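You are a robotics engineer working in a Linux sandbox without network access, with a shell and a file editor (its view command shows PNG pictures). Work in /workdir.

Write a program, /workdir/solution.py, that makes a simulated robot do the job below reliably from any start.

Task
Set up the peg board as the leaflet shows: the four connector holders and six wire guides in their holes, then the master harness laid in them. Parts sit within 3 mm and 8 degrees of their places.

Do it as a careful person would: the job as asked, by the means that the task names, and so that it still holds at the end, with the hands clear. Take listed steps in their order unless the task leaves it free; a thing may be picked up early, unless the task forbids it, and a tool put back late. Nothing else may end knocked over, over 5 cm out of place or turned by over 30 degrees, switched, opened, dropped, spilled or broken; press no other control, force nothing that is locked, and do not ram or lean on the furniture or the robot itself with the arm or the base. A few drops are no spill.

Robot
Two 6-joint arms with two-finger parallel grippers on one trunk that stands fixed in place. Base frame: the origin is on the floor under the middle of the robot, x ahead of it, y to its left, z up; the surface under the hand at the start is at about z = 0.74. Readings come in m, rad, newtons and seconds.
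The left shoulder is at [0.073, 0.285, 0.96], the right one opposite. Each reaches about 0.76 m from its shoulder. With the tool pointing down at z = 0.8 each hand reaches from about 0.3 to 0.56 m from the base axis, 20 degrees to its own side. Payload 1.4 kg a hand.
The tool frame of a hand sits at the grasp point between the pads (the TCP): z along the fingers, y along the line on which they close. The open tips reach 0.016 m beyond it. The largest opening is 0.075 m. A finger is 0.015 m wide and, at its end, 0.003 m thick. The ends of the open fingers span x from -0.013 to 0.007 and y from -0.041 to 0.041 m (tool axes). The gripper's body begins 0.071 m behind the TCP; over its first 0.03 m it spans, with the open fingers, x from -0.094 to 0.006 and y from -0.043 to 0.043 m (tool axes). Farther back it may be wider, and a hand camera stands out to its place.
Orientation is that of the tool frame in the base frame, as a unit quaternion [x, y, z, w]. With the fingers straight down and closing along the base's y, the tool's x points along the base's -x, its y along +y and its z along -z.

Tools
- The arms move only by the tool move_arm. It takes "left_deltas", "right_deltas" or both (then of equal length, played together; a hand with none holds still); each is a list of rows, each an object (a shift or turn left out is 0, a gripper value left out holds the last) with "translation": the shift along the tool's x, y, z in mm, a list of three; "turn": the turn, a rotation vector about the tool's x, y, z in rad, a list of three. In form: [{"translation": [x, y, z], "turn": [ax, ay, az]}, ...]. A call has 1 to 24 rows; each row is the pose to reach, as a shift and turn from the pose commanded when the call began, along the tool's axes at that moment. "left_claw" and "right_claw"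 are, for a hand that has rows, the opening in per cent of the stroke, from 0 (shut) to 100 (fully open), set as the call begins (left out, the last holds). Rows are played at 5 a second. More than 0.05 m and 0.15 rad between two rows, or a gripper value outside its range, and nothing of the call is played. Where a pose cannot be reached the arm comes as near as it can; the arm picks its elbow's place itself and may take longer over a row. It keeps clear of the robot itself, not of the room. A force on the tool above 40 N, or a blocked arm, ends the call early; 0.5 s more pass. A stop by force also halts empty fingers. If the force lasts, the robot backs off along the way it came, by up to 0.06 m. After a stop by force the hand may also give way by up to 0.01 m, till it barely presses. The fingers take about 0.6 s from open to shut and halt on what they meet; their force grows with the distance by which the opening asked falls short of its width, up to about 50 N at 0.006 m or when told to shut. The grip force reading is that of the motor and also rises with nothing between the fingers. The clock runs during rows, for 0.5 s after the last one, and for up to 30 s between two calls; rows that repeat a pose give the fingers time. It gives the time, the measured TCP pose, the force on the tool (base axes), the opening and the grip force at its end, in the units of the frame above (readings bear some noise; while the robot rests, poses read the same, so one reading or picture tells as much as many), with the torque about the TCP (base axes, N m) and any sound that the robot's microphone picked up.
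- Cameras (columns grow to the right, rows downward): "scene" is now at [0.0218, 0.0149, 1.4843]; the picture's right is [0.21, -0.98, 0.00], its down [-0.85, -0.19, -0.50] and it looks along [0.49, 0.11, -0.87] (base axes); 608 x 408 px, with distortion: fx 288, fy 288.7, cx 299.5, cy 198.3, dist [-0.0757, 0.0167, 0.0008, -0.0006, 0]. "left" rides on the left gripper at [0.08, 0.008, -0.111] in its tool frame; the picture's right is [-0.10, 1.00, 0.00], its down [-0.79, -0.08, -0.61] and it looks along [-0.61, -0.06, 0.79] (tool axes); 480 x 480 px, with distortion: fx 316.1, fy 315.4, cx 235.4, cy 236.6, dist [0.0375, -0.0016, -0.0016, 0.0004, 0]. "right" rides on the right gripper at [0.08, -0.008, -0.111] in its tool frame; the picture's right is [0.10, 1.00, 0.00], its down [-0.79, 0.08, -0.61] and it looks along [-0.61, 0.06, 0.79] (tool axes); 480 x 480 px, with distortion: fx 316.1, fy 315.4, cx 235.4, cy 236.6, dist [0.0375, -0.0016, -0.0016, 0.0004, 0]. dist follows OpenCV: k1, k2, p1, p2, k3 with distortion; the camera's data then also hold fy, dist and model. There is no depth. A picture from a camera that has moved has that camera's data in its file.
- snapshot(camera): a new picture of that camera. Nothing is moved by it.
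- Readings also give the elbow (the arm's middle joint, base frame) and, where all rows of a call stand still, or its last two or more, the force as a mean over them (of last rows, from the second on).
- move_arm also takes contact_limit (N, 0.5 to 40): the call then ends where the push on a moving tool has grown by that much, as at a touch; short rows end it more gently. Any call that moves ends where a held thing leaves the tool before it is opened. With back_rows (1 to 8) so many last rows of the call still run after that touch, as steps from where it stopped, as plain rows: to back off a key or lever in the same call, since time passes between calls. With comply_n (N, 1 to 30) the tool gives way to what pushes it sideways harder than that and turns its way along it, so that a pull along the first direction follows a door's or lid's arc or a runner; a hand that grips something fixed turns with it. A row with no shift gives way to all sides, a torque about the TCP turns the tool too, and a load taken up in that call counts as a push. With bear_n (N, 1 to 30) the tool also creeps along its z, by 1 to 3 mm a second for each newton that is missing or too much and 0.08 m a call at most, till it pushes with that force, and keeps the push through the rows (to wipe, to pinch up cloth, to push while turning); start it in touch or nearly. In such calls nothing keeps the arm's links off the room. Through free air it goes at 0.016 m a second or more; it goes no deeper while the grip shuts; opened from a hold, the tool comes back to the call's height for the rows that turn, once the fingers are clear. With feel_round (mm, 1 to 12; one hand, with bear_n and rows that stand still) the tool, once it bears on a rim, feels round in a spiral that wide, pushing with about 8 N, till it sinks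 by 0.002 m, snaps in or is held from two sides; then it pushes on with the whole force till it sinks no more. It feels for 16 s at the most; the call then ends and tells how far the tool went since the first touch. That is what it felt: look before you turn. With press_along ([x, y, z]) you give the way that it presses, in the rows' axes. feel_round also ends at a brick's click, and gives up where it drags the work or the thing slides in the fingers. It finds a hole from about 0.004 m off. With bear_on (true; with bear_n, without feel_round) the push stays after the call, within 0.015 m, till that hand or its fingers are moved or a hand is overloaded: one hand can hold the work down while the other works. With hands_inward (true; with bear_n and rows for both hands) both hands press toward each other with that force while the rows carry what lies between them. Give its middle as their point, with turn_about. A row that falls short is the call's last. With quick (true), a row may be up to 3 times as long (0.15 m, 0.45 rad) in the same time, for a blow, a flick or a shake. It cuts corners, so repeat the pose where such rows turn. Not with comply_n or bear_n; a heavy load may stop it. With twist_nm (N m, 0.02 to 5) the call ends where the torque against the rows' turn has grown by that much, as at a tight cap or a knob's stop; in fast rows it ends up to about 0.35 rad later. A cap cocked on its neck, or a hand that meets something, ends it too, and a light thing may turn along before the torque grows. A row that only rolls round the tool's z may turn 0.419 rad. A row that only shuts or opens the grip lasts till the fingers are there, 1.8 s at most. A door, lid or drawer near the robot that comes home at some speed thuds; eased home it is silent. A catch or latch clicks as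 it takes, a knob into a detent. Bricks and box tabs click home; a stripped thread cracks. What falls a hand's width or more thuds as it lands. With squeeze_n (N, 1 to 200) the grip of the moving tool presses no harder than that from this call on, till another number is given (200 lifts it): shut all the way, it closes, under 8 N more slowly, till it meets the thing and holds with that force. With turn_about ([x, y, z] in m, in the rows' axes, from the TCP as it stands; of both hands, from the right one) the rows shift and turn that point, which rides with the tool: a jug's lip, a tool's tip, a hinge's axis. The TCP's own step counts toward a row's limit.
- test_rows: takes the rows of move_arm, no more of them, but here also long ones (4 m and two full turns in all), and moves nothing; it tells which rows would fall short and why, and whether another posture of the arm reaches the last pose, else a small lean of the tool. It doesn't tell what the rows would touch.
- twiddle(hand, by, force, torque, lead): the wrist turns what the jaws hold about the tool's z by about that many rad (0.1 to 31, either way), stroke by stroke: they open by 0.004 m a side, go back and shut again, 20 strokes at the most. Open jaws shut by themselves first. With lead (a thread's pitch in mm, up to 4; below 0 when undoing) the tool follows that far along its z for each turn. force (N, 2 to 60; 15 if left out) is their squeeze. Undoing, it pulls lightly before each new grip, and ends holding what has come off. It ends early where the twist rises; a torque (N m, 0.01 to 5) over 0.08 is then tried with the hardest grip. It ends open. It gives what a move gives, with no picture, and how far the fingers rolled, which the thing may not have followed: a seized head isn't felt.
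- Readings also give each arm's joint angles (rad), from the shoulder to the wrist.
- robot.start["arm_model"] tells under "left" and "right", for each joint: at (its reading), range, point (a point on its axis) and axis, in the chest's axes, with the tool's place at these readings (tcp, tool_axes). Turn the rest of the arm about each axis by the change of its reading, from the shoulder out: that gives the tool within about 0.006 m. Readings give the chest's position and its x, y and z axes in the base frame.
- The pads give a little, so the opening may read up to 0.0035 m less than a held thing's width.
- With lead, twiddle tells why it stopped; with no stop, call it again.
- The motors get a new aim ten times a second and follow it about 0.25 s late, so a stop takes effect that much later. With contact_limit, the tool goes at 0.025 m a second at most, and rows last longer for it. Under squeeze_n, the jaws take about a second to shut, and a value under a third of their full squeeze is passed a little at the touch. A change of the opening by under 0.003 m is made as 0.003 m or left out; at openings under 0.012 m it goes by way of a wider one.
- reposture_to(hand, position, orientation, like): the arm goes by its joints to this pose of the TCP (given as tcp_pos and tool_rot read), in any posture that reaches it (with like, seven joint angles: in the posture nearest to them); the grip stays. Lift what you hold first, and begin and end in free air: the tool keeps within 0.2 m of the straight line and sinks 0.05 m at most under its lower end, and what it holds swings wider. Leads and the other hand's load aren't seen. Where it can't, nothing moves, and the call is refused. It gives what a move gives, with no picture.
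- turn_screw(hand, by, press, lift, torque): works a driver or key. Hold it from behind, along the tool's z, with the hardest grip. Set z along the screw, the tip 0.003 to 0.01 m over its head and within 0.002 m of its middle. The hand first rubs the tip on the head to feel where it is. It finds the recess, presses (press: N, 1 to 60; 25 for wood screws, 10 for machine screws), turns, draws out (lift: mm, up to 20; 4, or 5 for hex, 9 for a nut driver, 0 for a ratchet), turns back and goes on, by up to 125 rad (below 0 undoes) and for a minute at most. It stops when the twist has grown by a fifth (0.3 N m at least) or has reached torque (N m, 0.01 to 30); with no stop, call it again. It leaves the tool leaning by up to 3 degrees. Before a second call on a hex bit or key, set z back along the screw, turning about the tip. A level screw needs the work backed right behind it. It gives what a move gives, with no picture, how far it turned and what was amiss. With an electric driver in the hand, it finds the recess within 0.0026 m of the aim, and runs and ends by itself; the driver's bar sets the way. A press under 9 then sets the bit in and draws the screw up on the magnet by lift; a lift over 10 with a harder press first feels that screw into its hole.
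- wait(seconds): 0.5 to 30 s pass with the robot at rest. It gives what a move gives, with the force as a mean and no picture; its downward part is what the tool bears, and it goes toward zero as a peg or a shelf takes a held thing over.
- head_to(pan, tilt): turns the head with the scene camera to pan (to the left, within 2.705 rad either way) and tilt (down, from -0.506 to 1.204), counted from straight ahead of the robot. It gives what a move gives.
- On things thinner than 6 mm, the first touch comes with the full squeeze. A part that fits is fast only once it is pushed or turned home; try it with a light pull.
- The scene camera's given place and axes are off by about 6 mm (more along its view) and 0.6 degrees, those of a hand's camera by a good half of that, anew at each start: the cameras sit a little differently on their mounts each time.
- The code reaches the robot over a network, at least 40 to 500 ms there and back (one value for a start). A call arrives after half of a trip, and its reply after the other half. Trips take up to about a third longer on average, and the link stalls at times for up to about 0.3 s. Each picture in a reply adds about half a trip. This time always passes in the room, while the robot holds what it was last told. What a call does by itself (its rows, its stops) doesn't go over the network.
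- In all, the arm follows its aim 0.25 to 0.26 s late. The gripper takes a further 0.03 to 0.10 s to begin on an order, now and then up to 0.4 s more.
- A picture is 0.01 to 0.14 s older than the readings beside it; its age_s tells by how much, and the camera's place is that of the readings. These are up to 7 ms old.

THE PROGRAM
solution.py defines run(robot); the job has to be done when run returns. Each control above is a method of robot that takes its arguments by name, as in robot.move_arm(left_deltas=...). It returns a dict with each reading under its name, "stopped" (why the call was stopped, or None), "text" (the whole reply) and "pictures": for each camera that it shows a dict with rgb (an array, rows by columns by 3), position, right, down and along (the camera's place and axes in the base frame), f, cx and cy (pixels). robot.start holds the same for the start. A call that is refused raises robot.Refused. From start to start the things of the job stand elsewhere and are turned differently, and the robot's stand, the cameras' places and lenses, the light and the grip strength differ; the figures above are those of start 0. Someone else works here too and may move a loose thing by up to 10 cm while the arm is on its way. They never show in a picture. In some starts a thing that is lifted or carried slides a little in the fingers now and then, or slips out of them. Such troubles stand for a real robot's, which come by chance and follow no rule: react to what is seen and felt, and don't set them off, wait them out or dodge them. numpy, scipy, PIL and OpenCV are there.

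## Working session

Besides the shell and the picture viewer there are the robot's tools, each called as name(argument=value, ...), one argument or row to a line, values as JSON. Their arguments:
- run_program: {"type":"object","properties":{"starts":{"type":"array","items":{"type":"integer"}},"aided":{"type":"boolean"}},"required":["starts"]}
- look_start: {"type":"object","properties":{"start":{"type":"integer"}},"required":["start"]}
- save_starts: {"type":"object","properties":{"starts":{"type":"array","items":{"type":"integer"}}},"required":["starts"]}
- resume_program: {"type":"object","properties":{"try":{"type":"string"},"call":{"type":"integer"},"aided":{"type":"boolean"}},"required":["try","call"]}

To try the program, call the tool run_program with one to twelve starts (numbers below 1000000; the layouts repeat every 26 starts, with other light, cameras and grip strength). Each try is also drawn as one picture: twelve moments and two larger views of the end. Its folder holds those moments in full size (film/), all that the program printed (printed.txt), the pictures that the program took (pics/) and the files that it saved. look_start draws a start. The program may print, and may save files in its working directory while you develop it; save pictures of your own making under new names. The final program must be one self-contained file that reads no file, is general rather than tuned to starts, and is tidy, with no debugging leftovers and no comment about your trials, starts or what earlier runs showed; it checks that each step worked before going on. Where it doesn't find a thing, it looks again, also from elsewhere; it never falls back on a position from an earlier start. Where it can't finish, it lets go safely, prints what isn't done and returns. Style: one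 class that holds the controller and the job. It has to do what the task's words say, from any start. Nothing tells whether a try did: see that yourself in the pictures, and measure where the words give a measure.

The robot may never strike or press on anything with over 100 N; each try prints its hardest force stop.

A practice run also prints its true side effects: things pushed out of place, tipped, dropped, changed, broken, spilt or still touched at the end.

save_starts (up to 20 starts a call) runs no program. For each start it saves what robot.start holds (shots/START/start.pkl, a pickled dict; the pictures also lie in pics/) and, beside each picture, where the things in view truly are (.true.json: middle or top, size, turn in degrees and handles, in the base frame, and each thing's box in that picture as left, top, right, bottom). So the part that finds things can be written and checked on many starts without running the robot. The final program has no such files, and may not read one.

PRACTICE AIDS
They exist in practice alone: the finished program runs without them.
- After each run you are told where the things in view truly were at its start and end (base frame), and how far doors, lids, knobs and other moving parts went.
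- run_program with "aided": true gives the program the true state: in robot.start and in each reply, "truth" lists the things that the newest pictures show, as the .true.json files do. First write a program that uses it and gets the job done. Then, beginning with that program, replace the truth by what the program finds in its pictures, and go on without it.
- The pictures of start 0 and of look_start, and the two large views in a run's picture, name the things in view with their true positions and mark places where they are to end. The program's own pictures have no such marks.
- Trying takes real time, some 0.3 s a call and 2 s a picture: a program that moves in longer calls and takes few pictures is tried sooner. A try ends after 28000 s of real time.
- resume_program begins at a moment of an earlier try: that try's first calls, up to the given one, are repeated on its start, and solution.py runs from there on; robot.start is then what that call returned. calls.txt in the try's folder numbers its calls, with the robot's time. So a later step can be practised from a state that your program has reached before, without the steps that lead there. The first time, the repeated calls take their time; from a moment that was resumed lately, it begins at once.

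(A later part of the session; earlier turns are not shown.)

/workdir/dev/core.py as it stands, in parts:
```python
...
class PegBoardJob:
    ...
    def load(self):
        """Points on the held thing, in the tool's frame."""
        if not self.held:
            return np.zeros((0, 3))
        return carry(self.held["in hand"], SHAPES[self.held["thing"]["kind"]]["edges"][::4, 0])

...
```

```bash
cd /workdir/dev; cat src/00_head.py src/20_vision.py
```

```text
"""Sets up the harness peg board: four connector holders, six wire guides, then the master harness.

All places are kept in a world frame that is tied to the board. The board's holes serve as a
calibration target for the arms, parts are found by fitting their shapes to the hand cameras'
pictures, and a grasp planner turns lying parts upright, by way of a spare hole where needed.
"""
import itertools

import cv2
import numpy as np
from numpy.lib.stride_tricks import sliding_window_view
from scipy.spatial import ConvexHull, cKDTree
from scipy.spatial.transform import Rotation

cv2.setNumThreads(1)

HANDS = ("right", "left")
SIDE = {"right": 1.0, "left": -1.0}
EY, EZ = np.eye(3)[1:]
DOWN = np.diag([-1.0, 1.0, -1.0])

# The arm: joint ranges, the TCP as seen from the wrist's centre, and the posture out of the way.
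JOINT_LOW = np.array([-1.9, -1.535, 0.035, -1.535, 0.035, -2.059])
JOINT_HIGH = np.array([1.9, 2.059, 3.054, 1.535, 3.106, 2.059])
JOINT_USUAL = np.array([0.0, 0.4, 1.6, 0.9, 1.57, 0.0])
WRIST_TO_TCP = np.array([0.044, 0.0, 0.1663])
PARKED = np.array([-1.15, -0.05, 1.7, 1.3, np.pi / 2, 0.0])

# Towards a straight elbow the arm falls short of its readings, the more so the farther the wrist's zero is off.
STRAIGHT_ELBOW = np.arctan2(0.06, 0.245)
REACH_LOSS = 0.215

# How far a joint's command has to lead it, unloaded and for each N m; its least step; what its travel counts.
FRICTION_LEAD = np.array([0.005, 0.0065, 0.0015, 0.0085, 0.0105, 0.01])
LOAD_LEAD = np.array([0.0, 0.0018, 0.0023, 0.011, 0.007, 0.0])
LEAD_BIAS = np.array([0.0, -0.002, -0.002, 0.0, 0.0, 0.0])
JOINT_STEP = np.array([0.0007, 0.0006, 0.0006, 0.001, 0.001, 0.002])
JOINT_WEIGHT = np.array([1.5, 1.5, 1.5, 1.0, 1.0, 0.6])

# The gripper: its stroke, how much the pads give, and the tips that its camera sees.
FULL_OPENING = 0.075
PAD_GIVE = 0.0007
OPEN_FINGERTIPS = np.array([[0.0063, -0.039, 0.0144], [0.0063, 0.039, 0.0144]])

# The head's pan and tilt for a picture of the bench, and those from which it looks again.
HEAD_POSES = ((-0.15, 1.05), (0.3, 1.1), (-0.5, 0.95))

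# Spread of the arm's unknown errors: joint zeros, camera mount, arm base, sag, play, gear ratio.
CALIBRATION_SPREAD = np.r_[0.01, 0.015, 0.015, 0.04, 0.04, 0.04, [0.015] * 3, [0.004] * 3,
                           [0.015] * 3, [0.012] * 3, 1e-6, 0.0012, 0.0008, 0.006, 0.004, 0.002,
                           0.002, 0.001, 0.0007, 0.0007, 0.0007, 0.0007, [0.004] * 6]
CALIBRATION_MEAN = np.r_[np.zeros(18), 0.0, 0.001, 0.0, 0.01, 0.001, 0.001,
                         -0.0036, -0.001, -0.0002, -0.0008, -0.001, -0.001, np.zeros(6)]

# The gaps between an open finger and the thing, the wider one preferred; the height from which travel is free.
FINGER_GAPS = (0.007, 0.004)
FREE_HEIGHT = 0.822

# The fingers dip this much deeper round a cable than their clearance from the bench would let them.
CABLE_DIP = 0.0012

# Where a peg is tried, one place after the other: offsets from its hole along and across the fingers' pads.
SEARCH_PATTERN = 0.001 * np.array([[-0.4, 0], [-2.1, 0], [1.5, 0], [-0.4, 1.5], [-0.4, -1.5], [-3.7, 0], [3.1, 0]])

# The job is given up after so many setbacks or seconds.
MOST_SETBACKS = 30
MOST_SECONDS = 6000

# The board: its holes are named by column letter and row number, as printed on it.
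BENCH_Z = 0.739
BOARD_Z = 0.76
PITCH = 0.05
HOLE_NAMES = [c + r for r in "12345" for c in "ABCDEFG"]
HOLE_GRID = np.array([[(r - 2) * PITCH, (3 - c) * PITCH, 0.0] for r in range(5) for c in range(7)])


def unit(v):
    v = np.asarray(v, float)
    return v / np.maximum(np.linalg.norm(v, axis=-1, keepdims=True), 1e-12)


def turn(vector):
    """Rotation matrices of rotation vectors."""
    vector = np.array(vector, float)
    return Rotation.from_rotvec(vector.reshape(-1, 3)).as_matrix().reshape(vector.shape[:-1] + (3, 3))


def turn_vector(matrix):
    matrix = np.array(matrix, float)
    return Rotation.from_matrix(matrix.reshape(-1, 3, 3)).as_rotvec().reshape(matrix.shape[:-2] + (3,))


def about(axis, angle):
    """Rotation matrices about the coordinate axis with this index."""
    angle = np.asarray(angle, float)
    i, j = (axis + 1) % 3, (axis + 2) % 3
    out = np.zeros(angle.shape + (3, 3))
    out[..., axis, axis] = 1.0
    out[..., i, i] = out[..., j, j] = np.cos(angle)
    out[..., j, i] = np.sin(angle)
    out[..., i, j] = -out[..., j, i]
    return out


def frame(position=(0.0, 0.0, 0.0), rotation=np.eye(3)):
    """Poses as 4 by 4 matrices."""
    position, rotation = np.asarray(position, float), np.asarray(rotation, float)
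    out = np.zeros(np.broadcast_shapes(position.shape[:-1], rotation.shape[:-2]) + (4, 4))
    out[..., :3, :3], out[..., :3, 3], out[..., 3, 3] = rotation, position, 1.0
    return out


def invert(pose):
    back = np.swapaxes(pose[..., :3, :3], -1, -2)
    return frame(-(back @ pose[..., :3, 3:])[..., 0], back)


def nudge(step):
    """The pose of a step given as rotation vector and shift."""
    step = np.asarray(step, float)
    return frame(step[..., 3:], turn(step[..., :3]))


def step_between(a, b):
    """The step, in the axes of pose a, that leads to pose b."""
    delta = invert(a) @ b
    return np.concatenate([turn_vector(delta[..., :3, :3]), delta[..., :3, 3]], -1)


def carry(pose, points):
    """Points given in the frame of a pose (or of each of several), in the outer frame."""
    return np.asarray(points) @ np.swapaxes(pose[..., :3, :3], -1, -2) + pose[..., None, :3, 3]


def shifted(pose, shift):
    return frame(shift) @ pose


def level_fit(model, seen):
    """The level pose that carries the model's points nearest to the seen ones."""
    a, b = (model - model.mean(0)) * [1, 1, 0], seen - seen.mean(0)
    rotation = about(2, np.arctan2(np.cross(a, b)[:, 2].sum(), (a * b).sum()))
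    return frame(seen.mean(0) - rotation @ model.mean(0), rotation)


def arm_chain(hand, q):
    """Tool pose, and a point on and the direction of each joint's axis, at joint angles q."""
    q, side = np.asarray(q, float), SIDE[hand]
    plane = about(2, side * q[..., 0])
    upper = plane @ about(1, q[..., 1])
    fore = upper @ about(1, q[..., 2] - np.pi / 2)
    wrist = fore @ about(1, q[..., 3] - np.pi / 2)
    tool = wrist @ about(0, side * (np.pi / 2 - q[..., 4])) @ about(2, -side * q[..., 5]) @ DOWN
    root = np.array([0.06, -0.3 * side, 0.96]) + 0.0 * plane[..., 0]
    shoulder = root + 0.02 * plane[..., 0]
    elbow = shoulder + 0.264 * upper[..., 2]
    knuckle = elbow + fore @ [0.245, 0.0, 0.06]
    centre = knuckle - 0.074 * wrist[..., 2]
    points = np.stack([root, shoulder, elbow, knuckle, centre, centre], -2)
    across = plane[..., 1]
    axes = np.stack([side * plane[..., 2], across, across, across, -side * wrist[..., 0], side * tool[..., 2]], -2)
    return frame(centre + tool @ WRIST_TO_TCP, tool), points, axes


def arm_jacobian(hand, q):
    tool, points, axes = arm_chain(hand, q)
    return np.vstack([np.cross(axes, tool[:3, 3] - points).T, axes.T])


def arm_joints(hand, tool):
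    """Joint angles, elbow up, for tool poses; beyond the reach the elbow's angle leaves its range."""
    side, rotation = SIDE[hand], tool[..., :3, :3]
    centre = tool[..., :3, 3] - rotation @ WRIST_TO_TCP - [0.06, -0.3 * side, 0.96]
    heading = np.arctan2(centre[..., 1], centre[..., 0])
    local = about(2, -heading) @ rotation
    sway = np.arcsin(np.clip(-local[..., 1, 2], -1, 1))
    pitch = np.arctan2(-local[..., 0, 2], -local[..., 2, 2])
    rest = about(0, sway) @ about(1, -pitch) @ local @ DOWN
    roll = -np.arctan2(rest[..., 1, 0], rest[..., 0, 0])
    out = np.hypot(centre[..., 0], centre[..., 1]) - 0.02 + 0.074 * np.sin(pitch)
    up = centre[..., 2] + 0.074 * np.cos(pitch)
    upper, fore = 0.264, np.hypot(0.245, 0.06)
    cosine = (out ** 2 + up ** 2 - upper ** 2 - fore ** 2) / (2 * upper * fore)
    bend = np.arccos(np.clip(cosine, -1, 1))
    q1 = np.arctan2(out, up) - np.arctan2(fore * np.sin(bend), upper + fore * np.cos(bend))
    q2 = bend + STRAIGHT_ELBOW
    q3 = (pitch - q1 - q2) % (2 * np.pi) - np.pi
    return np.stack([side * heading, q1, np.where(cosine > 1, -1.0, q2), q3, np.pi / 2 + side * sway, side * roll], -1)


def joint_room(q):
    """How far postures are from the joints' limits and from a stretched elbow, in rad."""
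    room = np.minimum(q - JOINT_LOW, JOINT_HIGH - q).min(-1)
    return np.minimum(room, (q[..., 2] - 0.4) / 2)


def joint_loads(tool, points, axes):
    """The torque that the arm's weight puts on each joint."""
    p = np.moveaxis(points, -2, 0)
    masses = [(1, 1.4, (p[1] + p[2]) / 2), (2, 1.0, (p[2] + p[3]) / 2), (3, 0.45, (p[3] + p[4]) / 2),
              (4, 0.4, p[4]), (5, 0.7, carry(tool, [[-0.035, 0.0, -0.09]])[..., 0, :])]
    loads = np.zeros(points.shape[:-1])
    for link, mass, centre in masses:
        lever = centre[..., None, :] - points
        torque = 9.81 * mass * (lever[..., 0] * axes[..., 1] - lever[..., 1] * axes[..., 0])
        loads += torque * (np.arange(6) <= link)
    return loads


def camera_mount(hand):
    """The hand camera's pose in the tool's frame, as it is built."""
    side = SIDE[hand]
    along = unit([-0.6091, 0.0597 * side, 0.7909])
    right = unit([0.0975 * side, 0.9952, 0.0])
    down = unit(np.cross(along, right))
    return frame([0.0804, -0.008 * side, -0.111], np.array([np.cross(down, along), down, along]).T)


def calibrated_tool(hand, q, drive, errors):
    """Where the tool truly is at joint readings q, with the joints driven in directions drive."""
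    zero, base, sag, play, ratio = (errors[..., i:i + 6] for i in (0, 12, 18, 24, 30))
    true_q = q + zero + sag * joint_loads(*arm_chain(hand, q)) + play * drive + ratio * (q - JOINT_USUAL)
    tool, points, _ = arm_chain(hand, true_q)
    shortfall = REACH_LOSS * (zero[..., 3] * np.cos(q[..., 0])) ** 2 / ((q[..., 2] - STRAIGHT_ELBOW) ** 2 + 0.04)
    tool = shifted(tool, shortfall[..., None] * unit(points[..., 1, :] - points[..., 3, :]))
    pivot = frame([0.4, -0.1 * SIDE[hand], BOARD_Z])
    return pivot @ nudge(base) @ invert(pivot) @ tool


def calibrated_mount(hand, errors):
    return camera_mount(hand) @ nudge(errors[..., 6:12])


def project(lens, points):
    """Pixels of points that are given in the camera's frame."""
    depth = np.maximum(points[..., 2], 0.01)
    x, y = points[..., 0] / depth, points[..., 1] / depth
    k1, k2, p1, p2 = lens["dist"][:4]
    r2 = np.minimum(x * x + y * y, 3.0)
    gain = 1 + k1 * r2 + k2 * r2 * r2
    return np.stack([lens["f"] * (x * gain + 2 * p1 * x * y + p2 * (r2 + 2 * x * x)) + lens["cx"],
                     lens["fy"] * (y * gain + p1 * (r2 + 2 * y * y) + 2 * p2 * x * y) + lens["cy"]], -1)


def pixels_of(view, points):
    return project(view, carry(invert(view["pose"]), points))


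def sight_lines(lens, pixels):
    """Directions, in the camera's frame, in which these pixels look."""
    matrix = np.array([[lens["f"], 0, lens["cx"]], [0, lens["fy"], lens["cy"]], [0, 0, 1.0]])
    flat = cv2.undistortPoints(np.array(pixels, float).reshape(-1, 1, 2), matrix, np.array(lens["dist"], float))
    return np.c_[flat.reshape(-1, 2), np.ones(len(flat))]


def points_at_height(view, pixels, height):
    lines = sight_lines(view, pixels) @ view["pose"][:3, :3].T
    origin = view["pose"][:3, 3]
    return origin + lines * ((height - origin[2]) / np.minimum(lines[:, 2], -1e-3))[:, None]


def sample(image, pixels):
    """Values of a picture at fractional pixels; pixels has the shape (rows, columns, 2)."""
    return cv2.remap(image, np.ascontiguousarray(pixels, np.float32), None, cv2.INTER_LINEAR,
                     borderMode=cv2.BORDER_REPLICATE)


# How many pixels a colour bleeds over its border, and the hues that each colour takes on in glare.
COLOUR_BLEED = 0.12
BLEACHED_HUES = {"red": (-25, 12), "orange": (8, 72), "yellow": (35, 85), "green": (95, 155), "blue": (185, 250)}


def colour_maps(rgb, white, on_board):
    """For each colour, how well each pixel matches it: from 0 over 128, which is undecided, to 255.

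    Glare bleaches a colour and turns orange yellow, and deep shade hides it; such pixels count as possible matches.
    Green has to differ from the bench's green, except in the pixels that look at the board.
    """
    level, smooth = float(white.mean()), cv2.GaussianBlur(rgb.astype(np.float32), (0, 0), 0.6)
    image = smooth * (level / white).astype(np.float32)
    hue, _, value = cv2.split(cv2.cvtColor(image, cv2.COLOR_RGB2HSV))
    hue, chroma = (hue + 60) % 360 - 60, value - image.min(2)
    purity, glare, shade = chroma / (value + 8), (smooth.max(2) - 236) / 8, (16 - value) / 6
    amber = np.clip(64 - 40 * purity, 33, 47)
    ground = np.where(on_board, np.interp(value / level, (0.4, 0.9), (0.32, 0.12)),
                      np.interp(value / level, (0.6, 1.1), (0.46, 0.19)) + 0.006 * np.clip(hue - 140, -15, 10))
    vivid = np.maximum(np.minimum((purity - 0.6) / 0.05, (chroma - 0.12 * level) / 8), (chroma - 0.44 * level) / 10)
    margins = {"red": [(hue + 20) / 4, (9 - hue) / 2, (purity - 0.44) / 0.08],
               "orange": [(hue - 9) / 2, (amber - hue) / 3, vivid],
               "yellow": [(hue - amber) / 3, (80 - hue) / 5, (purity - 0.28) / 0.06, (chroma - 0.11 * level) / 8],
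               "green": [(hue - 100) / 5, (146 + 26 * on_board - hue) / 3, (purity - ground) / 0.05],
               "blue": [(hue - 200) / 5, (250 - hue) / 5, (purity - 0.38) / 0.08],
               "wood": [(hue - 10) / 4, (45 - hue) / 4, (purity - 0.18) / 0.05, -vivid],
               "paper": [(0.16 - purity) / 0.05, (value - 0.55 * level) / 20],
               "black": [(0.4 * level - value) / 15, (0.12 * level - chroma) / 5]}
    maps = {name: np.min(rows, 0) for name, rows in margins.items()}
    for name, (low, high) in BLEACHED_HUES.items():
        bleached = np.minimum(np.min([glare, (hue - low) / 4, (high - hue) / 4, (purity - 0.18) / 0.04], 0), 0.4)
        maps[name] = np.max([maps[name], bleached, np.minimum(shade, 0.0)], 0)
    return {name: (128 + 127 * np.clip(margin, -1, 1)).astype(np.uint8) for name, margin in maps.items()}


def match(view, colour, pixels):
    """How well a view matches a colour at these pixels, from -1 to 1; 0 outside the picture."""
    image = view["maps"][colour]
    at = np.round(pixels).astype(int)
    inside = ((at >= 0) & (at < image.shape[::-1])).all(-1)
    return np.where(inside, image[at[..., 1] * inside, at[..., 0] * inside] / 127 - 128 / 127, 0.0)


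def paint(canvas, view, pieces, value=1):
    """Fills the outlines of convex pieces, given by their corners in the world frame."""
    for corners in pieces:
        local = carry(invert(view["pose"]), corners)
        if local[:, 2].min() > 0.02:
            hull = cv2.convexHull(np.round(16 * np.clip(project(view, local), -2000, 2000)).astype(np.int32))
            cv2.fillConvexPoly(canvas, hull, value, cv2.LINE_8, 4)
    return canvas


def pieces_of(shape, pose):
    return [carry(pose, piece) for piece in shape["pieces"]]


def planes_of(shape, pose):
    return [planes @ invert(pose) for planes in shape["planes"]]


def gripper_planes(tool, width):
    """The fingers and the palm as convex pieces that can hide things from the hand's camera."""
    fingers = [planes * [1, side, 1, 1] @ invert(tool @ frame([0, side * width / 2, 0]))
               for planes in FINGER_PLANES for side in (1, -1)]
    return fingers + [block_planes(*block(PALM, tool))]


def in_sight(view, points, screens, border=4):
    """Which points lie inside the picture and are hidden neither by the screens nor by the gripper."""
    local = carry(invert(view["pose"]), points)
    pixels, size = project(view, local), np.array(view["rgb"].shape[1::-1])
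    inside = (local[:, 2] > 0.03) & ((pixels > border) & (pixels < size - 1 - border)).all(1)
    if "tool" in view:
        screens = screens + gripper_planes(view["tool"], view["width"])
    return inside & ~crosses(screens, points, view["pose"][:3, 3])


def filling(shape, spacing=0.0022):
    """Points that fill a shape's outer layer, about its middle."""
    corners = shape["corners"]
    grid = box(*(np.arange(low + spacing / 2, high, spacing) for low, high in zip(corners.min(0), corners.max(0))))
    depth = np.min([(grid @ planes[:, :3].T + planes[:, 3]).max(1) for planes in shape["planes"]], 0)
    return (grid[(depth < 0) & (depth > -1.5 * spacing)] - shape["middle"]).astype(np.float32)


# The attitudes in which a part is looked for, and the doubt, as turn and shift, with which a fit begins.
YAWS = about(2, np.arange(24) * np.pi / 12)
ATTITUDES = {kind: np.vstack([YAWS @ about(1, np.radians(tilt)) @ about(2, spin * np.pi / 4)
                              for tilt in (0, 23, 46, 68, 90, 115, 140, 180)
                              for spin in range(spins if tilt % 180 else 1)])
             for kind, spins in (("guide", 4), ("holder", 8))}
FREE_SPREAD = np.r_[[0.4] * 3, [0.01] * 3]
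FLAT_SPREAD = np.array([1e-6, 1e-6, 0.3, 0.05, 0.05, 1e-6])
PROPPED_SPREAD = np.array([0.25, 0.15, 0.3, 0.05, 0.05, 0.015])
FILLINGS = {kind: filling(SHAPES[kind]) for kind in ATTITUDES}


def match_silhouettes(kind, colour, attitudes, centre, reach, views, screens):
    """For each attitude, the place near centre where its silhouettes cover most of the colour, and that score."""
    cell, size = 0.0025, 28
    steps = np.arange(-reach, reach + 1) * cell
    places = centre + box(steps, steps, steps)
    places = places[(places[:, 2] > BENCH_Z + 0.005) & (places[:, 2] < BOARD_Z + 0.035)]
    reach = int(1.5 * reach) + 1
    scores = np.zeros((len(places), len(attitudes)), np.float32)
    for view in views:
        sight = centre - view["pose"][:3, 3]
        distance, right = np.linalg.norm(sight), unit(np.cross(view["pose"][:3, 1], sight))
        axes = np.array([right, np.cross(unit(sight), right), unit(sight)])
        span = (np.arange(size + 2 * reach) - size / 2 - reach + 0.5) * cell
        patch = centre + box(span, span, (0.0,)) @ axes
        pixels = pixels_of(view, patch)
        evidence = match(view, colour, pixels)
        other = np.max([match(view, name, pixels) for name in COLOURS if name != colour], 0)
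        evidence = np.where(other > 0, np.maximum(evidence, -0.3), evidence) * in_sight(view, patch, screens)
        evidence = np.where(match(view, "known " + colour, pixels) > 0, np.minimum(evidence, 0.0), evidence)
        windows = sliding_window_view(evidence.astype(np.float32).reshape(len(span), -1), (size, size))
        local = (axes @ attitudes).astype(np.float32) @ FILLINGS[kind].T
        cells = local[:, :2] * (distance / cell / (distance + local[:, 2:])) + size / 2
        cells = np.clip(cells, 0, size - 1).astype(np.int32)
        templates = np.zeros((len(attitudes), size * size), np.float32)
        np.put_along_axis(templates, cells[:, 0] * size + cells[:, 1], 1.0, 1)
        local = (places - centre) @ axes.T
        shift = np.round(local[:, :2] * distance / cell / (distance + local[:, 2:])).astype(int)
        shift = np.clip(shift + reach, 0, 2 * reach)
        scores += (windows.reshape(-1, size * size) @ templates.T)[shift[:, 0] * (2 * reach + 1) + shift[:, 1]]
    lowest = (attitudes[:, 2] @ (SHAPES[kind]["corners"] - SHAPES[kind]["middle"]).T).min(1)
    scores[places[:, 2:] + lowest < BENCH_Z - 0.005] = -1e6
    return frame(places[scores.argmax(0)], attitudes) @ frame(-SHAPES[kind]["middle"]), scores.max(0)


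def edge_points(shape, pose, view, screens, outline=True):
    """Points on the shape's edges that the view can see, their pixels, and the way across each edge in the picture."""
    points, across = visible_edges(shape, carry(invert(pose), view["pose"][None, :3, 3])[0], outline)
    points, across = carry(pose, points), across @ pose[:3, :3].T
    towards = unit(view["pose"][:3, 3] - points)
    keep = in_sight(view, points + 0.002 * towards + 0.001 * across, screens)
    keep &= in_sight(view, points + 0.004 * towards - 0.001 * across, screens)
    pixels = pixels_of(view, points[keep])
    return points[keep], pixels, unit(pixels_of(view, points[keep] + 1e-4 * across[keep]) - pixels)


def find_edges(view, colour, pixels, normals, reach):
    """How far along the normals the colour's border lies from these pixels, and how clear it is."""
    steps = np.arange(-reach - 3, reach + 3.01, 0.5)
    lines = pixels[:, None] + steps[:, None] * normals[:, None]
    total = np.cumsum(sample(view["maps"][colour], lines), 1, dtype=float) / (12 * 127)
    total = np.c_[np.zeros(len(total)), total]
    drop = total[:, 6:-7] - total[:, :-13] - total[:, 13:] + total[:, 7:-6]
    best = (drop - 0.15 * np.abs(steps[6:-6]) / reach).argmax(1)
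    rgb = sample(view["rgb"], lines).astype(float)
    rgb -= (0.5 if colour == "black" else 0.85) * rgb.mean(2, keepdims=True)
    change = np.linalg.norm(rgb[:, 2:] - rgb[:, :-2], axis=2)
    peak = (change * (np.abs(steps[1:-1] - steps[6:-6][best, None]) <= 1.5)).argmax(1)
    around = np.clip(peak, 2, change.shape[1] - 3)[:, None] + np.arange(-2, 3)
    change = np.take_along_axis(change, around, 1)
    weight = np.maximum(change - 0.5 * change[:, 2:3], 0) + 1e-6
    clear = (drop[np.arange(len(best)), best] > 0.3) * np.clip(change[:, 2] / 12, 0, 1)
    return (weight * steps[1:-1][around]).sum(1) / weight.sum(1) - COLOUR_BLEED, clear


def fit_outline(items, start, views, screens, axes, spread, reaches):
    """Fits the outlines of coloured shapes that move as one; spread is the doubt in start, in the given axes.

    Each view may be slightly turned, and may show the shapes slightly swollen. Gives the pose, the share of
    the outline that lies on a border of its colour, and the views as turned to fit.
    """
    step, flaws, share = np.zeros(6), np.zeros((len(views), 3)), 0.0
    pose, turned = start, list(views)
    for reach in reaches:
        normal, pull, rows, good, count = np.diag(spread ** -2.0), -step / spread ** 2, [], 0.0, 0
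        for view, flaw in zip(turned, flaws):
            doubt = np.r_[[(0.0012 if view["fixed"] else 0.005) if len(views) > 1 else 1e-6] * 2, 0.25]
            local, right = np.diag(np.r_[np.ones(6), doubt ** -2]), np.r_[np.zeros(6), -flaw / doubt ** 2]
            for shape, colour in items:
                points, pixels, normals = edge_points(shape, pose, view, screens)
                apart = match(view, "known " + colour, pixels + 3 * normals) < 0
                points, pixels, normals = points[apart], pixels[apart], normals[apart]
                if len(points):
                    miss, clear = find_edges(view, colour, pixels + flaw[2] * normals, normals, reach)
                    moved = pixels_of(view, carry(axes @ nudge(1e-5 * np.eye(6)) @ invert(axes), points))
                    slope = np.vstack([((moved - pixels) * normals).sum(2) / 1e-5, view["f"] * normals[:, 1],
                                       -view["f"] * normals[:, 0], np.ones(len(points))])
                    weighted = slope * clear / (1 + (miss / (0.3 * reach)) ** 2) / 2
                    local, right = local + weighted @ slope.T, right + weighted @ miss
                    roughness = 2.2 if colour == "black" else 1.3
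                    good, count = good + ((clear > 0.3) * np.exp(-(miss / roughness) ** 2)).sum(), count + len(points)
            rows.append(np.linalg.solve(local[6:, 6:], np.c_[local[6:, :6], right[6:]]))
            normal += local[:6, :6] - local[:6, 6:] @ rows[-1][:, :6]
            pull += right[:6] - local[:6, 6:] @ rows[-1][:, 6]
        change = np.linalg.solve(normal, pull)
        step, flaws = step + change, flaws + [row[:, 6] - row[:, :6] @ change for row in rows]
        pose, share = axes @ nudge(step) @ invert(axes) @ start, (good + 6) / (count + 10)
        turned = [dict(view, pose=view["pose"] @ frame(rotation=turn(flaw * [1, 1, 0])))
                  for view, flaw in zip(views, flaws)]
    return pose, share, turned


def fit_connectors(start, sightings, spread):
    """Moves the harness from start till its connectors lie on the nearest sight lines; gives its pose and the gaps.

    A sighting is a connector's middle on the harness, a camera's place, and where that camera sees its colour.
    """
    step = np.zeros(6)
    for scale in (0.03, 0.02, 0.012, 0.008, 0.006, 0.006):
        poses, gaps = start @ nudge(step + np.vstack([np.zeros(6), 1e-5 * np.eye(6)])), []
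        normal, pull = np.diag(spread ** -2.0), -step / spread ** 2
        for point, eye, spots in sightings:
            misses = np.cross(unit(spots - eye), carry(poses, [point]) - eye)
            misses = misses[:, np.linalg.norm(misses[0], axis=1).argmin()]
            gaps.append(np.linalg.norm(misses[0]))
            slope = (misses[1:] - misses[0]) / 1e-5
            weighted = slope / (0.003 * (1 + (gaps[-1] / scale) ** 2)) ** 2
            normal, pull = normal + weighted @ slope.T, pull - weighted @ misses[0]
        step = step + np.linalg.solve(normal, pull)
    return start @ nudge(step), np.array(gaps)


def crease_contrast(shape, pose, views, screens):
    """The mean change of shade across the shape's visible edges, as far as the pictures have it just there."""
    contrasts = [np.zeros(1)]
    for view in views:
        _, pixels, normals = edge_points(shape, pose, view, screens, outline=False)
        if len(pixels):
            sides = pixels[:, None] + np.array([-1.3, 1.3])[:, None] * normals[:, None]
            shade = np.log(sample(view["rgb"], sides).sum(2) + 30.0)
            contrasts.append(np.minimum(np.abs(shade[:, 1] - shade[:, 0]) / 0.12, 1.0))
    return np.concatenate(contrasts).mean()


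def coverage(shape, colour, pose, views, screens):
    """The mean match with the colour over the shape's inside, as far as the views can see it, or 0."""
    points = carry(pose, np.vstack([piece.mean(0) + 0.7 * (piece - piece.mean(0)) for piece in shape["pieces"]]))
    matches = []
    for view in views:
        pixels = pixels_of(view, points[in_sight(view, points, screens)])
        matches += match(view, colour, pixels).tolist()
    return np.sum(matches) / max(len(matches), 8)
```

```bash
cd /workdir/dev; cat > t77.py <<'E'
import pickle, numpy as np, itertools
R=pickle.load(open('/tmp/R76.pkl','rb'))
print(len(R))
def ev(wc,wr,ws,thr,show=False,harness_c=1.0):
    tot=0;bad=0;miss=0
    for c,kind,fx,A in R:
        k_c=wc*(harness_c if kind=='harness' else 1)
        g=A[1:,0]-A[0,0]+k_c*np.clip(A[1:,1]-A[0,1],-1,0.05)-wr*A[1:,2]-ws*A[1:,3]
        k=1+g.argmax() if g.max()>thr else 0
        tot+=A[k,4]; b=A[k,4]>A[0,4]+1.5; m=A[k,4]>A[:,4].min()+2.5
        bad+=b; miss+=m and not b
        if show and (b or m or k): print(c,kind[:4],int(fx),'err %.1f > %.1f (best %.1f)'%(A[0,4],A[k,4],A[:,4].min()),'share %.2f > %.2f'%(A[0,0],A[k,0]),'crease %.2f > %.2f'%(A[0,1],A[k,1]),'rot %.0f sh %.1f'%(np.degrees(A[k,2]),1000*A[k,3]),'gain %.2f'%g.max(),'BAD' if b else 'MISS' if m else '')
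    return round(tot/len(R),3),bad,miss
print('now',ev(0,0.5,0,0.07))
for wc,wr,ws,thr in itertools.product((0,1,2,3),(0.5,0.8),(0,5,10),(0.03,0.07)):
    print(wc,wr,ws,thr,ev(wc,wr,ws,thr),ev(wc,wr,ws,thr,harness_c=0))
E
python3 t77.py
```

```text
112
now (np.float64(1.929), np.int64(12), np.int64(0))
0 0.5 0 0.03 (np.float64(2.364), np.int64(23), np.int64(0)) (np.float64(2.364), np.int64(23), np.int64(0))
0 0.5 0 0.07 (np.float64(1.929), np.int64(12), np.int64(0)) (np.float64(1.929), np.int64(12), np.int64(0))
0 0.5 5 0.03 (np.float64(1.774), np.int64(12), np.int64(0)) (np.float64(1.774), np.int64(12), np.int64(0))
0 0.5 5 0.07 (np.float64(1.736), np.int64(9), np.int64(0)) (np.float64(1.736), np.int64(9), np.int64(0))
0 0.5 10 0.03 (np.float64(1.731), np.int64(10), np.int64(0)) (np.float64(1.731), np.int64(10), np.int64(0))
0 0.5 10 0.07 (np.float64(1.601), np.int64(6), np.int64(0)) (np.float64(1.601), np.int64(6), np.int64(0))
0 0.8 0 0.03 (np.float64(1.966), np.int64(16), np.int64(0)) (np.float64(1.966), np.int64(16), np.int64(0))
0 0.8 0 0.07 (np.float64(1.739), np.int64(10), np.int64(0)) (np.float64(1.739), np.int64(10), np.int64(0))
0 0.8 5 0.03 (np.float64(1.755), np.int64(11), np.int64(0)) (np.float64(1.755), np.int64(11), np.int64(0))
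0 0.8 5 0.07 (np.float64(1.747), np.int64(9), np.int64(0)) (np.float64(1.747), np.int64(9), np.int64(0))
0 0.8 10 0.03 (np.float64(1.711), np.int64(9), np.int64(0)) (np.float64(1.711), np.int64(9), np.int64(0))
0 0.8 10 0.07 (np.float64(1.515), np.int64(3), np.int64(0)) (np.float64(1.515), np.int64(3), np.int64(0))
1 0.5 0 0.03 (np.float64(2.038), np.int64(18), np.int64(0)) (np.float64(2.043), np.int64(18), np.int64(0))
1 0.5 0 0.07 (np.float64(1.976), np.int64(14), np.int64(0)) (np.float64(1.955), np.int64(14), np.int64(0))
1 0.5 5 0.03 (np.float64(1.971), np.int64(15), np.int64(0)) (np.float64(1.985), np.int64(15), np.int64(0))
1 0.5 5 0.07 (np.float64(1.72), np.int64(9), np.int64(0)) (np.float64(1.809), np.int64(10), np.int64(0))
1 0.5 10 0.03 (np.float64(1.738), np.int64(12), np.int64(0)) (np.float64(1.827), np.int64(13), np.int64(0))
1 0.5 10 0.07 (np.float64(1.568), np.int64(6), np.int64(0)) (np.float64(1.535), np.int64(5), np.int64(0))
1 0.8 0 0.03 (np.float64(1.928), np.int64(16), np.int64(0)) (np.float64(1.936), np.int64(16), np.int64(0))
1 0.8 0 0.07 (np.float64(1.724), np.int64(10), np.int64(0)) (np.float64(1.715), np.int64(10), np.int64(0))
1 0.8 5 0.03 (np.float64(1.768), np.int64(13), np.int64(0)) (np.float64(1.793), np.int64(13), np.int64(0))
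1 0.8 5 0.07 (np.float64(1.577), np.int64(6), np.int64(0)) (np.float64(1.68), np.int64(8), np.int64(0))
1 0.8 10 0.03 (np.float64(1.599), np.int64(9), np.int64(0)) (np.float64(1.662), np.int64(9), np.int64(0))
1 0.8 10 0.07 (np.float64(1.499), np.int64(4), np.int64(0)) (np.float64(1.466), np.int64(3), np.int64(0))
2 0.5 0 0.03 (np.float64(2.047), np.int64(18), np.int64(0)) (np.float64(2.038), np.int64(18), np.int64(0))
2 0.5 0 0.07 (np.float64(2.008), np.int64(16), np.int64(0)) (np.float64(1.997), np.int64(16), np.int64(0))
2 0.5 5 0.03 (np.float64(1.911), np.int64(14), np.int64(0)) (np.float64(2.003), np.int64(16), np.int64(0))
2 0.5 5 0.07 (np.float64(1.848), np.int64(12), np.int64(0)) (np.float64(1.936), np.int64(13), np.int64(0))
2 0.5 10 0.03 (np.float64(1.746), np.int64(11), np.int64(0)) (np.float64(1.853), np.int64(13), np.int64(0))
2 0.5 10 0.07 (np.float64(1.564), np.int64(7), np.int64(0)) (np.float64(1.54), np.int64(6), np.int64(0))
2 0.8 0 0.03 (np.float64(1.901), np.int64(16), np.int64(0)) (np.float64(1.914), np.int64(16), np.int64(0))
2 0.8 0 0.07 (np.float64(1.749), np.int64(12), np.int64(0)) (np.float64(1.838), np.int64(13), np.int64(0))
2 0.8 5 0.03 (np.float64(1.736), np.int64(11), np.int64(0)) (np.float64(1.832), np.int64(13), np.int64(0))
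2 0.8 5 0.07 (np.float64(1.619), np.int64(8), np.int64(0)) (np.float64(1.722), np.int64(10), np.int64(0))
2 0.8 10 0.03 (np.float64(1.589), np.int64(9), np.int64(0)) (np.float64(1.669), np.int64(10), np.int64(0))
2 0.8 10 0.07 (np.float64(1.5), np.int64(4), np.int64(0)) (np.float64(1.467), np.int64(3), np.int64(0))
3 0.5 0 0.03 (np.float64(1.981), np.int64(15), np.int64(0)) (np.float64(1.975), np.int64(16), np.int64(0))
3 0.5 0 0.07 (np.float64(1.848), np.int64(13), np.int64(0)) (np.float64(1.936), np.int64(15), np.int64(0))
3 0.5 5 0.03 (np.float64(1.829), np.int64(13), np.int64(0)) (np.float64(1.921), np.int64(15), np.int64(0))
3 0.5 5 0.07 (np.float64(1.844), np.int64(12), np.int64(0)) (np.float64(1.926), np.int64(13), np.int64(0))
3 0.5 10 0.03 (np.float64(1.755), np.int64(12), np.int64(0)) (np.float64(1.867), np.int64(14), np.int64(0))
3 0.5 10 0.07 (np.float64(1.755), np.int64(10), np.int64(0)) (np.float64(1.714), np.int64(9), np.int64(0))
3 0.8 0 0.03 (np.float64(1.818), np.int64(13), np.int64(0)) (np.float64(1.834), np.int64(14), np.int64(0))
3 0.8 0 0.07 (np.float64(1.753), np.int64(11), np.int64(0)) (np.float64(1.85), np.int64(13), np.int64(0))
3 0.8 5 0.03 (np.float64(1.749), np.int64(12), np.int64(0)) (np.float64(1.839), np.int64(14), np.int64(0))
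3 0.8 5 0.07 (np.float64(1.723), np.int64(9), np.int64(0)) (np.float64(1.827), np.int64(11), np.int64(0))
3 0.8 10 0.03 (np.float64(1.734), np.int64(11), np.int64(0)) (np.float64(1.823), np.int64(12), np.int64(0))
3 0.8 10 0.07 (np.float64(1.645), np.int64(8), np.int64(1)) (np.float64(1.593), np.int64(6), np.int64(1))
```

```bash
cd /workdir/dev; cat >> t77.py <<'E'
print()
for a in [(0,0.8,10,0.07),(0,0.8,10,0.1),(0,0.8,14,0.07),(0,1.0,10,0.07),(0,1.0,12,0.06)]: print(a,ev(*a))
ev(0,0.8,10,0.0,True)
E
python3 t77.py | tail -n 60
```

```text
('018_start4', 94) guid 1 err 3.5 > 0.3 (best 0.2) share 0.80 > 0.94 crease 0.95 > 0.94 rot 0 sh 5.0 gain 0.09 
('018_start4', 108) guid 1 err 9.3 > 0.7 (best 0.7) share 0.41 > 0.89 crease 0.73 > 0.91 rot 1 sh 9.3 gain 0.37 
('018_start5', 108) guid 1 err 0.6 > 0.4 (best 0.2) share 0.59 > 0.63 crease 0.83 > 0.82 rot 1 sh 0.5 gain 0.02 
('018_start5', 129) harn 0 err 2.4 > 1.7 (best 1.6) share 0.66 > 0.70 crease 0.86 > 0.85 rot 0 sh 2.4 gain 0.01 
('018_start6', 111) guid 1 err 1.5 > 1.4 (best 0.8) share 0.56 > 0.63 crease 0.89 > 0.90 rot 2 sh 3.1 gain 0.01 
('018_start6', 112) guid 1 err 1.3 > 0.1 (best 0.1) share 0.63 > 0.67 crease 0.90 > 0.91 rot 1 sh 1.4 gain 0.00 
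('018_start7', 67) hold 1 err 6.1 > 0.4 (best 0.3) share 0.35 > 0.86 crease 0.49 > 0.86 rot 2 sh 6.3 gain 0.43 
('018_start7', 89) hold 1 err 7.2 > 0.3 (best 0.3) share 0.58 > 0.93 crease 0.85 > 0.89 rot 5 sh 8.1 gain 0.20 
('018_start8', 61) hold 1 err 5.8 > 1.5 (best 1.5) share 0.35 > 0.78 crease 0.68 > 0.87 rot 4 sh 8.3 gain 0.29 
('018_start8', 136) harn 0 err 1.7 > 1.8 (best 1.7) share 0.79 > 0.83 crease 0.89 > 0.89 rot 1 sh 2.3 gain 0.00 
('018_start8', 138) harn 0 err 5.8 > 2.0 (best 2.0) share 0.56 > 0.79 crease 0.80 > 0.88 rot 7 sh 5.2 gain 0.09 
('018_start8', 145) harn 0 err 1.8 > 1.6 (best 1.6) share 0.80 > 0.83 crease 0.89 > 0.89 rot 1 sh 1.9 gain 0.01 
('018_start8', 146) harn 1 err 1.4 > 3.0 (best 1.3) share 0.45 > 0.57 crease 0.88 > 0.87 rot 2 sh 4.5 gain 0.05 BAD
('018_start9', 91) guid 1 err 6.2 > 0.4 (best 0.3) share 0.27 > 0.92 crease 0.51 > 0.87 rot 2 sh 7.2 gain 0.56 
('019_start12', 45) hold 0 err 1.4 > 0.8 (best 0.8) share 0.61 > 0.82 crease 0.69 > 0.79 rot 4 sh 3.0 gain 0.13 
('019_start12', 116) guid 0 err 1.7 > 1.6 (best 1.4) share 0.40 > 0.94 crease 0.55 > 0.76 rot 10 sh 2.2 gain 0.39 
('019_start12', 124) guid 0 err 1.1 > 3.5 (best 1.1) share 0.58 > 0.94 crease 0.76 > 0.73 rot 8 sh 4.1 gain 0.21 BAD
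('019_start12', 168) harn 1 err 1.2 > 2.5 (best 0.9) share 0.53 > 0.62 crease 0.85 > 0.85 rot 1 sh 3.5 gain 0.04 
('019_start16', 72) hold 0 err 6.2 > 2.6 (best 2.6) share 0.38 > 0.92 crease 0.54 > 0.88 rot 1 sh 5.0 gain 0.48 
('019_start16', 87) hold 0 err 1.8 > 7.6 (best 1.6) share 0.52 > 0.89 crease 0.85 > 0.76 rot 13 sh 7.5 gain 0.12 BAD
('019_start16', 109) guid 1 err 0.9 > 0.9 (best 0.7) share 0.74 > 0.86 crease 0.88 > 0.93 rot 1 sh 3.1 gain 0.08 
('019_start17', 107) guid 0 err 1.8 > 1.9 (best 1.4) share 0.69 > 0.72 crease 0.93 > 0.91 rot 1 sh 1.3 gain 0.01 
('019_start17', 109) guid 1 err 0.2 > 0.3 (best 0.2) share 0.71 > 0.75 crease 0.83 > 0.82 rot 1 sh 0.3 gain 0.02 
('019_start17', 136) harn 1 err 2.0 > 9.5 (best 2.0) share 0.40 > 0.56 crease 0.87 > 0.84 rot 1 sh 9.8 gain 0.04 BAD
('019_start18', 47) hold 0 err 1.1 > 1.5 (best 1.1) share 0.73 > 0.93 crease 0.91 > 0.92 rot 0 sh 3.8 gain 0.16 
('019_start18', 98) guid 0 err 1.4 > 1.4 (best 1.1) share 0.71 > 0.76 crease 0.83 > 0.82 rot 2 sh 0.5 gain 0.02 
('019_start19', 124) guid 0 err 1.2 > 1.3 (best 1.2) share 0.55 > 0.62 crease 0.87 > 0.84 rot 2 sh 1.6 gain 0.03 
('019_start2', 50) hold 1 err 1.1 > 4.2 (best 1.1) share 0.76 > 0.81 crease 0.94 > 0.90 rot 0 sh 4.4 gain 0.01 BAD
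('019_start2', 104) guid 1 err 2.5 > 1.3 (best 1.0) share 0.68 > 0.82 crease 0.91 > 0.94 rot 1 sh 3.4 gain 0.09 
('019_start26', 121) guid 0 err 1.9 > 2.6 (best 1.9) share 0.74 > 0.85 crease 0.87 > 0.86 rot 1 sh 2.9 gain 0.07 
('019_start26', 169) harn 1 err 0.9 > 4.6 (best 0.9) share 0.57 > 0.70 crease 0.80 > 0.85 rot 2 sh 4.3 gain 0.05 BAD
('019_start6', 56) hold 0 err 2.8 > 2.3 (best 1.7) share 0.75 > 0.83 crease 0.88 > 0.88 rot 2 sh 1.4 gain 0.04 
('019_start6', 138) guid 1 err 0.4 > 0.8 (best 0.3) share 0.73 > 0.80 crease 0.93 > 0.90 rot 3 sh 1.6 gain 0.02 
('020_start30', 117) guid 1 err 0.7 > 0.4 (best 0.4) share 0.59 > 0.68 crease 0.86 > 0.86 rot 0 sh 0.5 gain 0.08 
('020_start33', 60) hold 1 err 1.9 > 0.6 (best 0.6) share 0.73 > 0.84 crease 0.80 > 0.79 rot 4 sh 2.5 gain 0.03 
('020_start33', 74) hold 0 err 7.1 > 0.8 (best 0.8) share 0.49 > 0.89 crease 0.60 > 0.88 rot 1 sh 8.6 gain 0.31 
('020_start33', 152) guid 1 err 0.5 > 0.5 (best 0.4) share 0.72 > 0.74 crease 0.86 > 0.86 rot 1 sh 0.1 gain 0.01 
('020_start37', 89) hold 1 err 1.0 > 0.6 (best 0.4) share 0.84 > 0.90 crease 0.75 > 0.77 rot 2 sh 0.8 gain 0.02 
('020_start37', 150) guid 1 err 0.3 > 0.4 (best 0.3) share 0.74 > 0.80 crease 0.81 > 0.80 rot 3 sh 0.6 gain 0.01 
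('021_start32', 111) guid 1 err 1.0 > 2.8 (best 1.0) share 0.59 > 0.64 crease 0.90 > 0.93 rot 1 sh 1.8 gain 0.01 BAD
('021_start32', 133) guid 1 err 0.5 > 0.5 (best 0.5) share 0.79 > 0.83 crease 0.88 > 0.86 rot 2 sh 1.3 gain 0.00 
('021_start35', 118) guid 1 err 1.3 > 1.8 (best 0.6) share 0.74 > 0.77 crease 0.87 > 0.87 rot 1 sh 0.3 gain 0.01 
('021_start38', 124) guid 1 err 1.1 > 2.6 (best 1.1) share 0.64 > 0.75 crease 0.94 > 0.95 rot 2 sh 1.6 gain 0.07 BAD
('021_start38', 125) guid 1 err 1.1 > 2.5 (best 1.1) share 0.59 > 0.66 crease 0.95 > 0.95 rot 2 sh 1.3 gain 0.03 
('021_start38', 129) guid 0 err 1.0 > 4.4 (best 1.0) share 0.53 > 0.93 crease 0.83 > 0.75 rot 9 sh 4.1 gain 0.23 BAD
('021_start39', 50) hold 1 err 0.6 > 3.0 (best 0.6) share 0.81 > 0.86 crease 0.90 > 0.88 rot 1 sh 3.6 gain 0.00 BAD
('021_start39', 111) guid 1 err 1.0 > 0.6 (best 0.6) share 0.75 > 0.80 crease 0.92 > 0.89 rot 1 sh 0.6 gain 0.03 
('021_start42', 75) hold 0 err 1.8 > 7.4 (best 1.7) share 0.55 > 0.85 crease 0.87 > 0.81 rot 13 sh 6.9 gain 0.05 BAD
('021_start45', 98) hold 1 err 4.6 > 0.5 (best 0.5) share 0.28 > 0.95 crease 0.51 > 0.90 rot 2 sh 5.2 gain 0.60 
('021_start52', 81) hold 1 err 1.2 > 0.7 (best 0.7) share 0.82 > 0.93 crease 0.91 > 0.90 rot 3 sh 1.1 gain 0.06 
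('021_start52', 97) hold 1 err 3.2 > 0.6 (best 0.4) share 0.61 > 0.87 crease 0.66 > 0.74 rot 5 sh 3.9 gain 0.15 
('021_start56', 102) guid 1 err 2.1 > 0.8 (best 0.8) share 0.81 > 0.86 crease 0.75 > 0.75 rot 1 sh 2.1 gain 0.01 
('024_start101', 129) guid 1 err 4.4 > 0.8 (best 0.3) share 0.32 > 0.92 crease 0.54 > 0.92 rot 1 sh 5.5 gain 0.54 
('024_start24', 169) harn 0 err 1.4 > 2.5 (best 1.1) share 0.66 > 0.74 crease 0.90 > 0.90 rot 0 sh 1.6 gain 0.05 
('024_start49', 144) guid 1 err 0.6 > 1.8 (best 0.6) share 0.51 > 0.70 crease 0.94 > 0.89 rot 7 sh 0.6 gain 0.08 
('024_start49', 167) harn 0 err 2.0 > 2.1 (best 2.0) share 0.51 > 0.60 crease 0.90 > 0.89 rot 2 sh 3.8 gain 0.02 
('024_start49', 169) harn 1 err 1.1 > 3.1 (best 1.1) share 0.57 > 0.67 crease 0.89 > 0.89 rot 1 sh 2.7 gain 0.07 BAD
('024_start50', 102) guid 0 err 8.7 > 4.1 (best 4.1) share 0.41 > 0.93 crease 0.47 > 0.89 rot 1 sh 6.3 gain 0.44 
('024_start50', 110) guid 1 err 1.0 > 0.9 (best 0.3) share 0.71 > 0.72 crease 0.70 > 0.70 rot 0 sh 0.1 gain 0.01 
('024_start75', 82) hold 0 err 1.8 > 2.2 (best 1.8) share 0.73 > 0.79 crease 0.90 > 0.92 rot 3 sh 1.1 gain 0.01 
```

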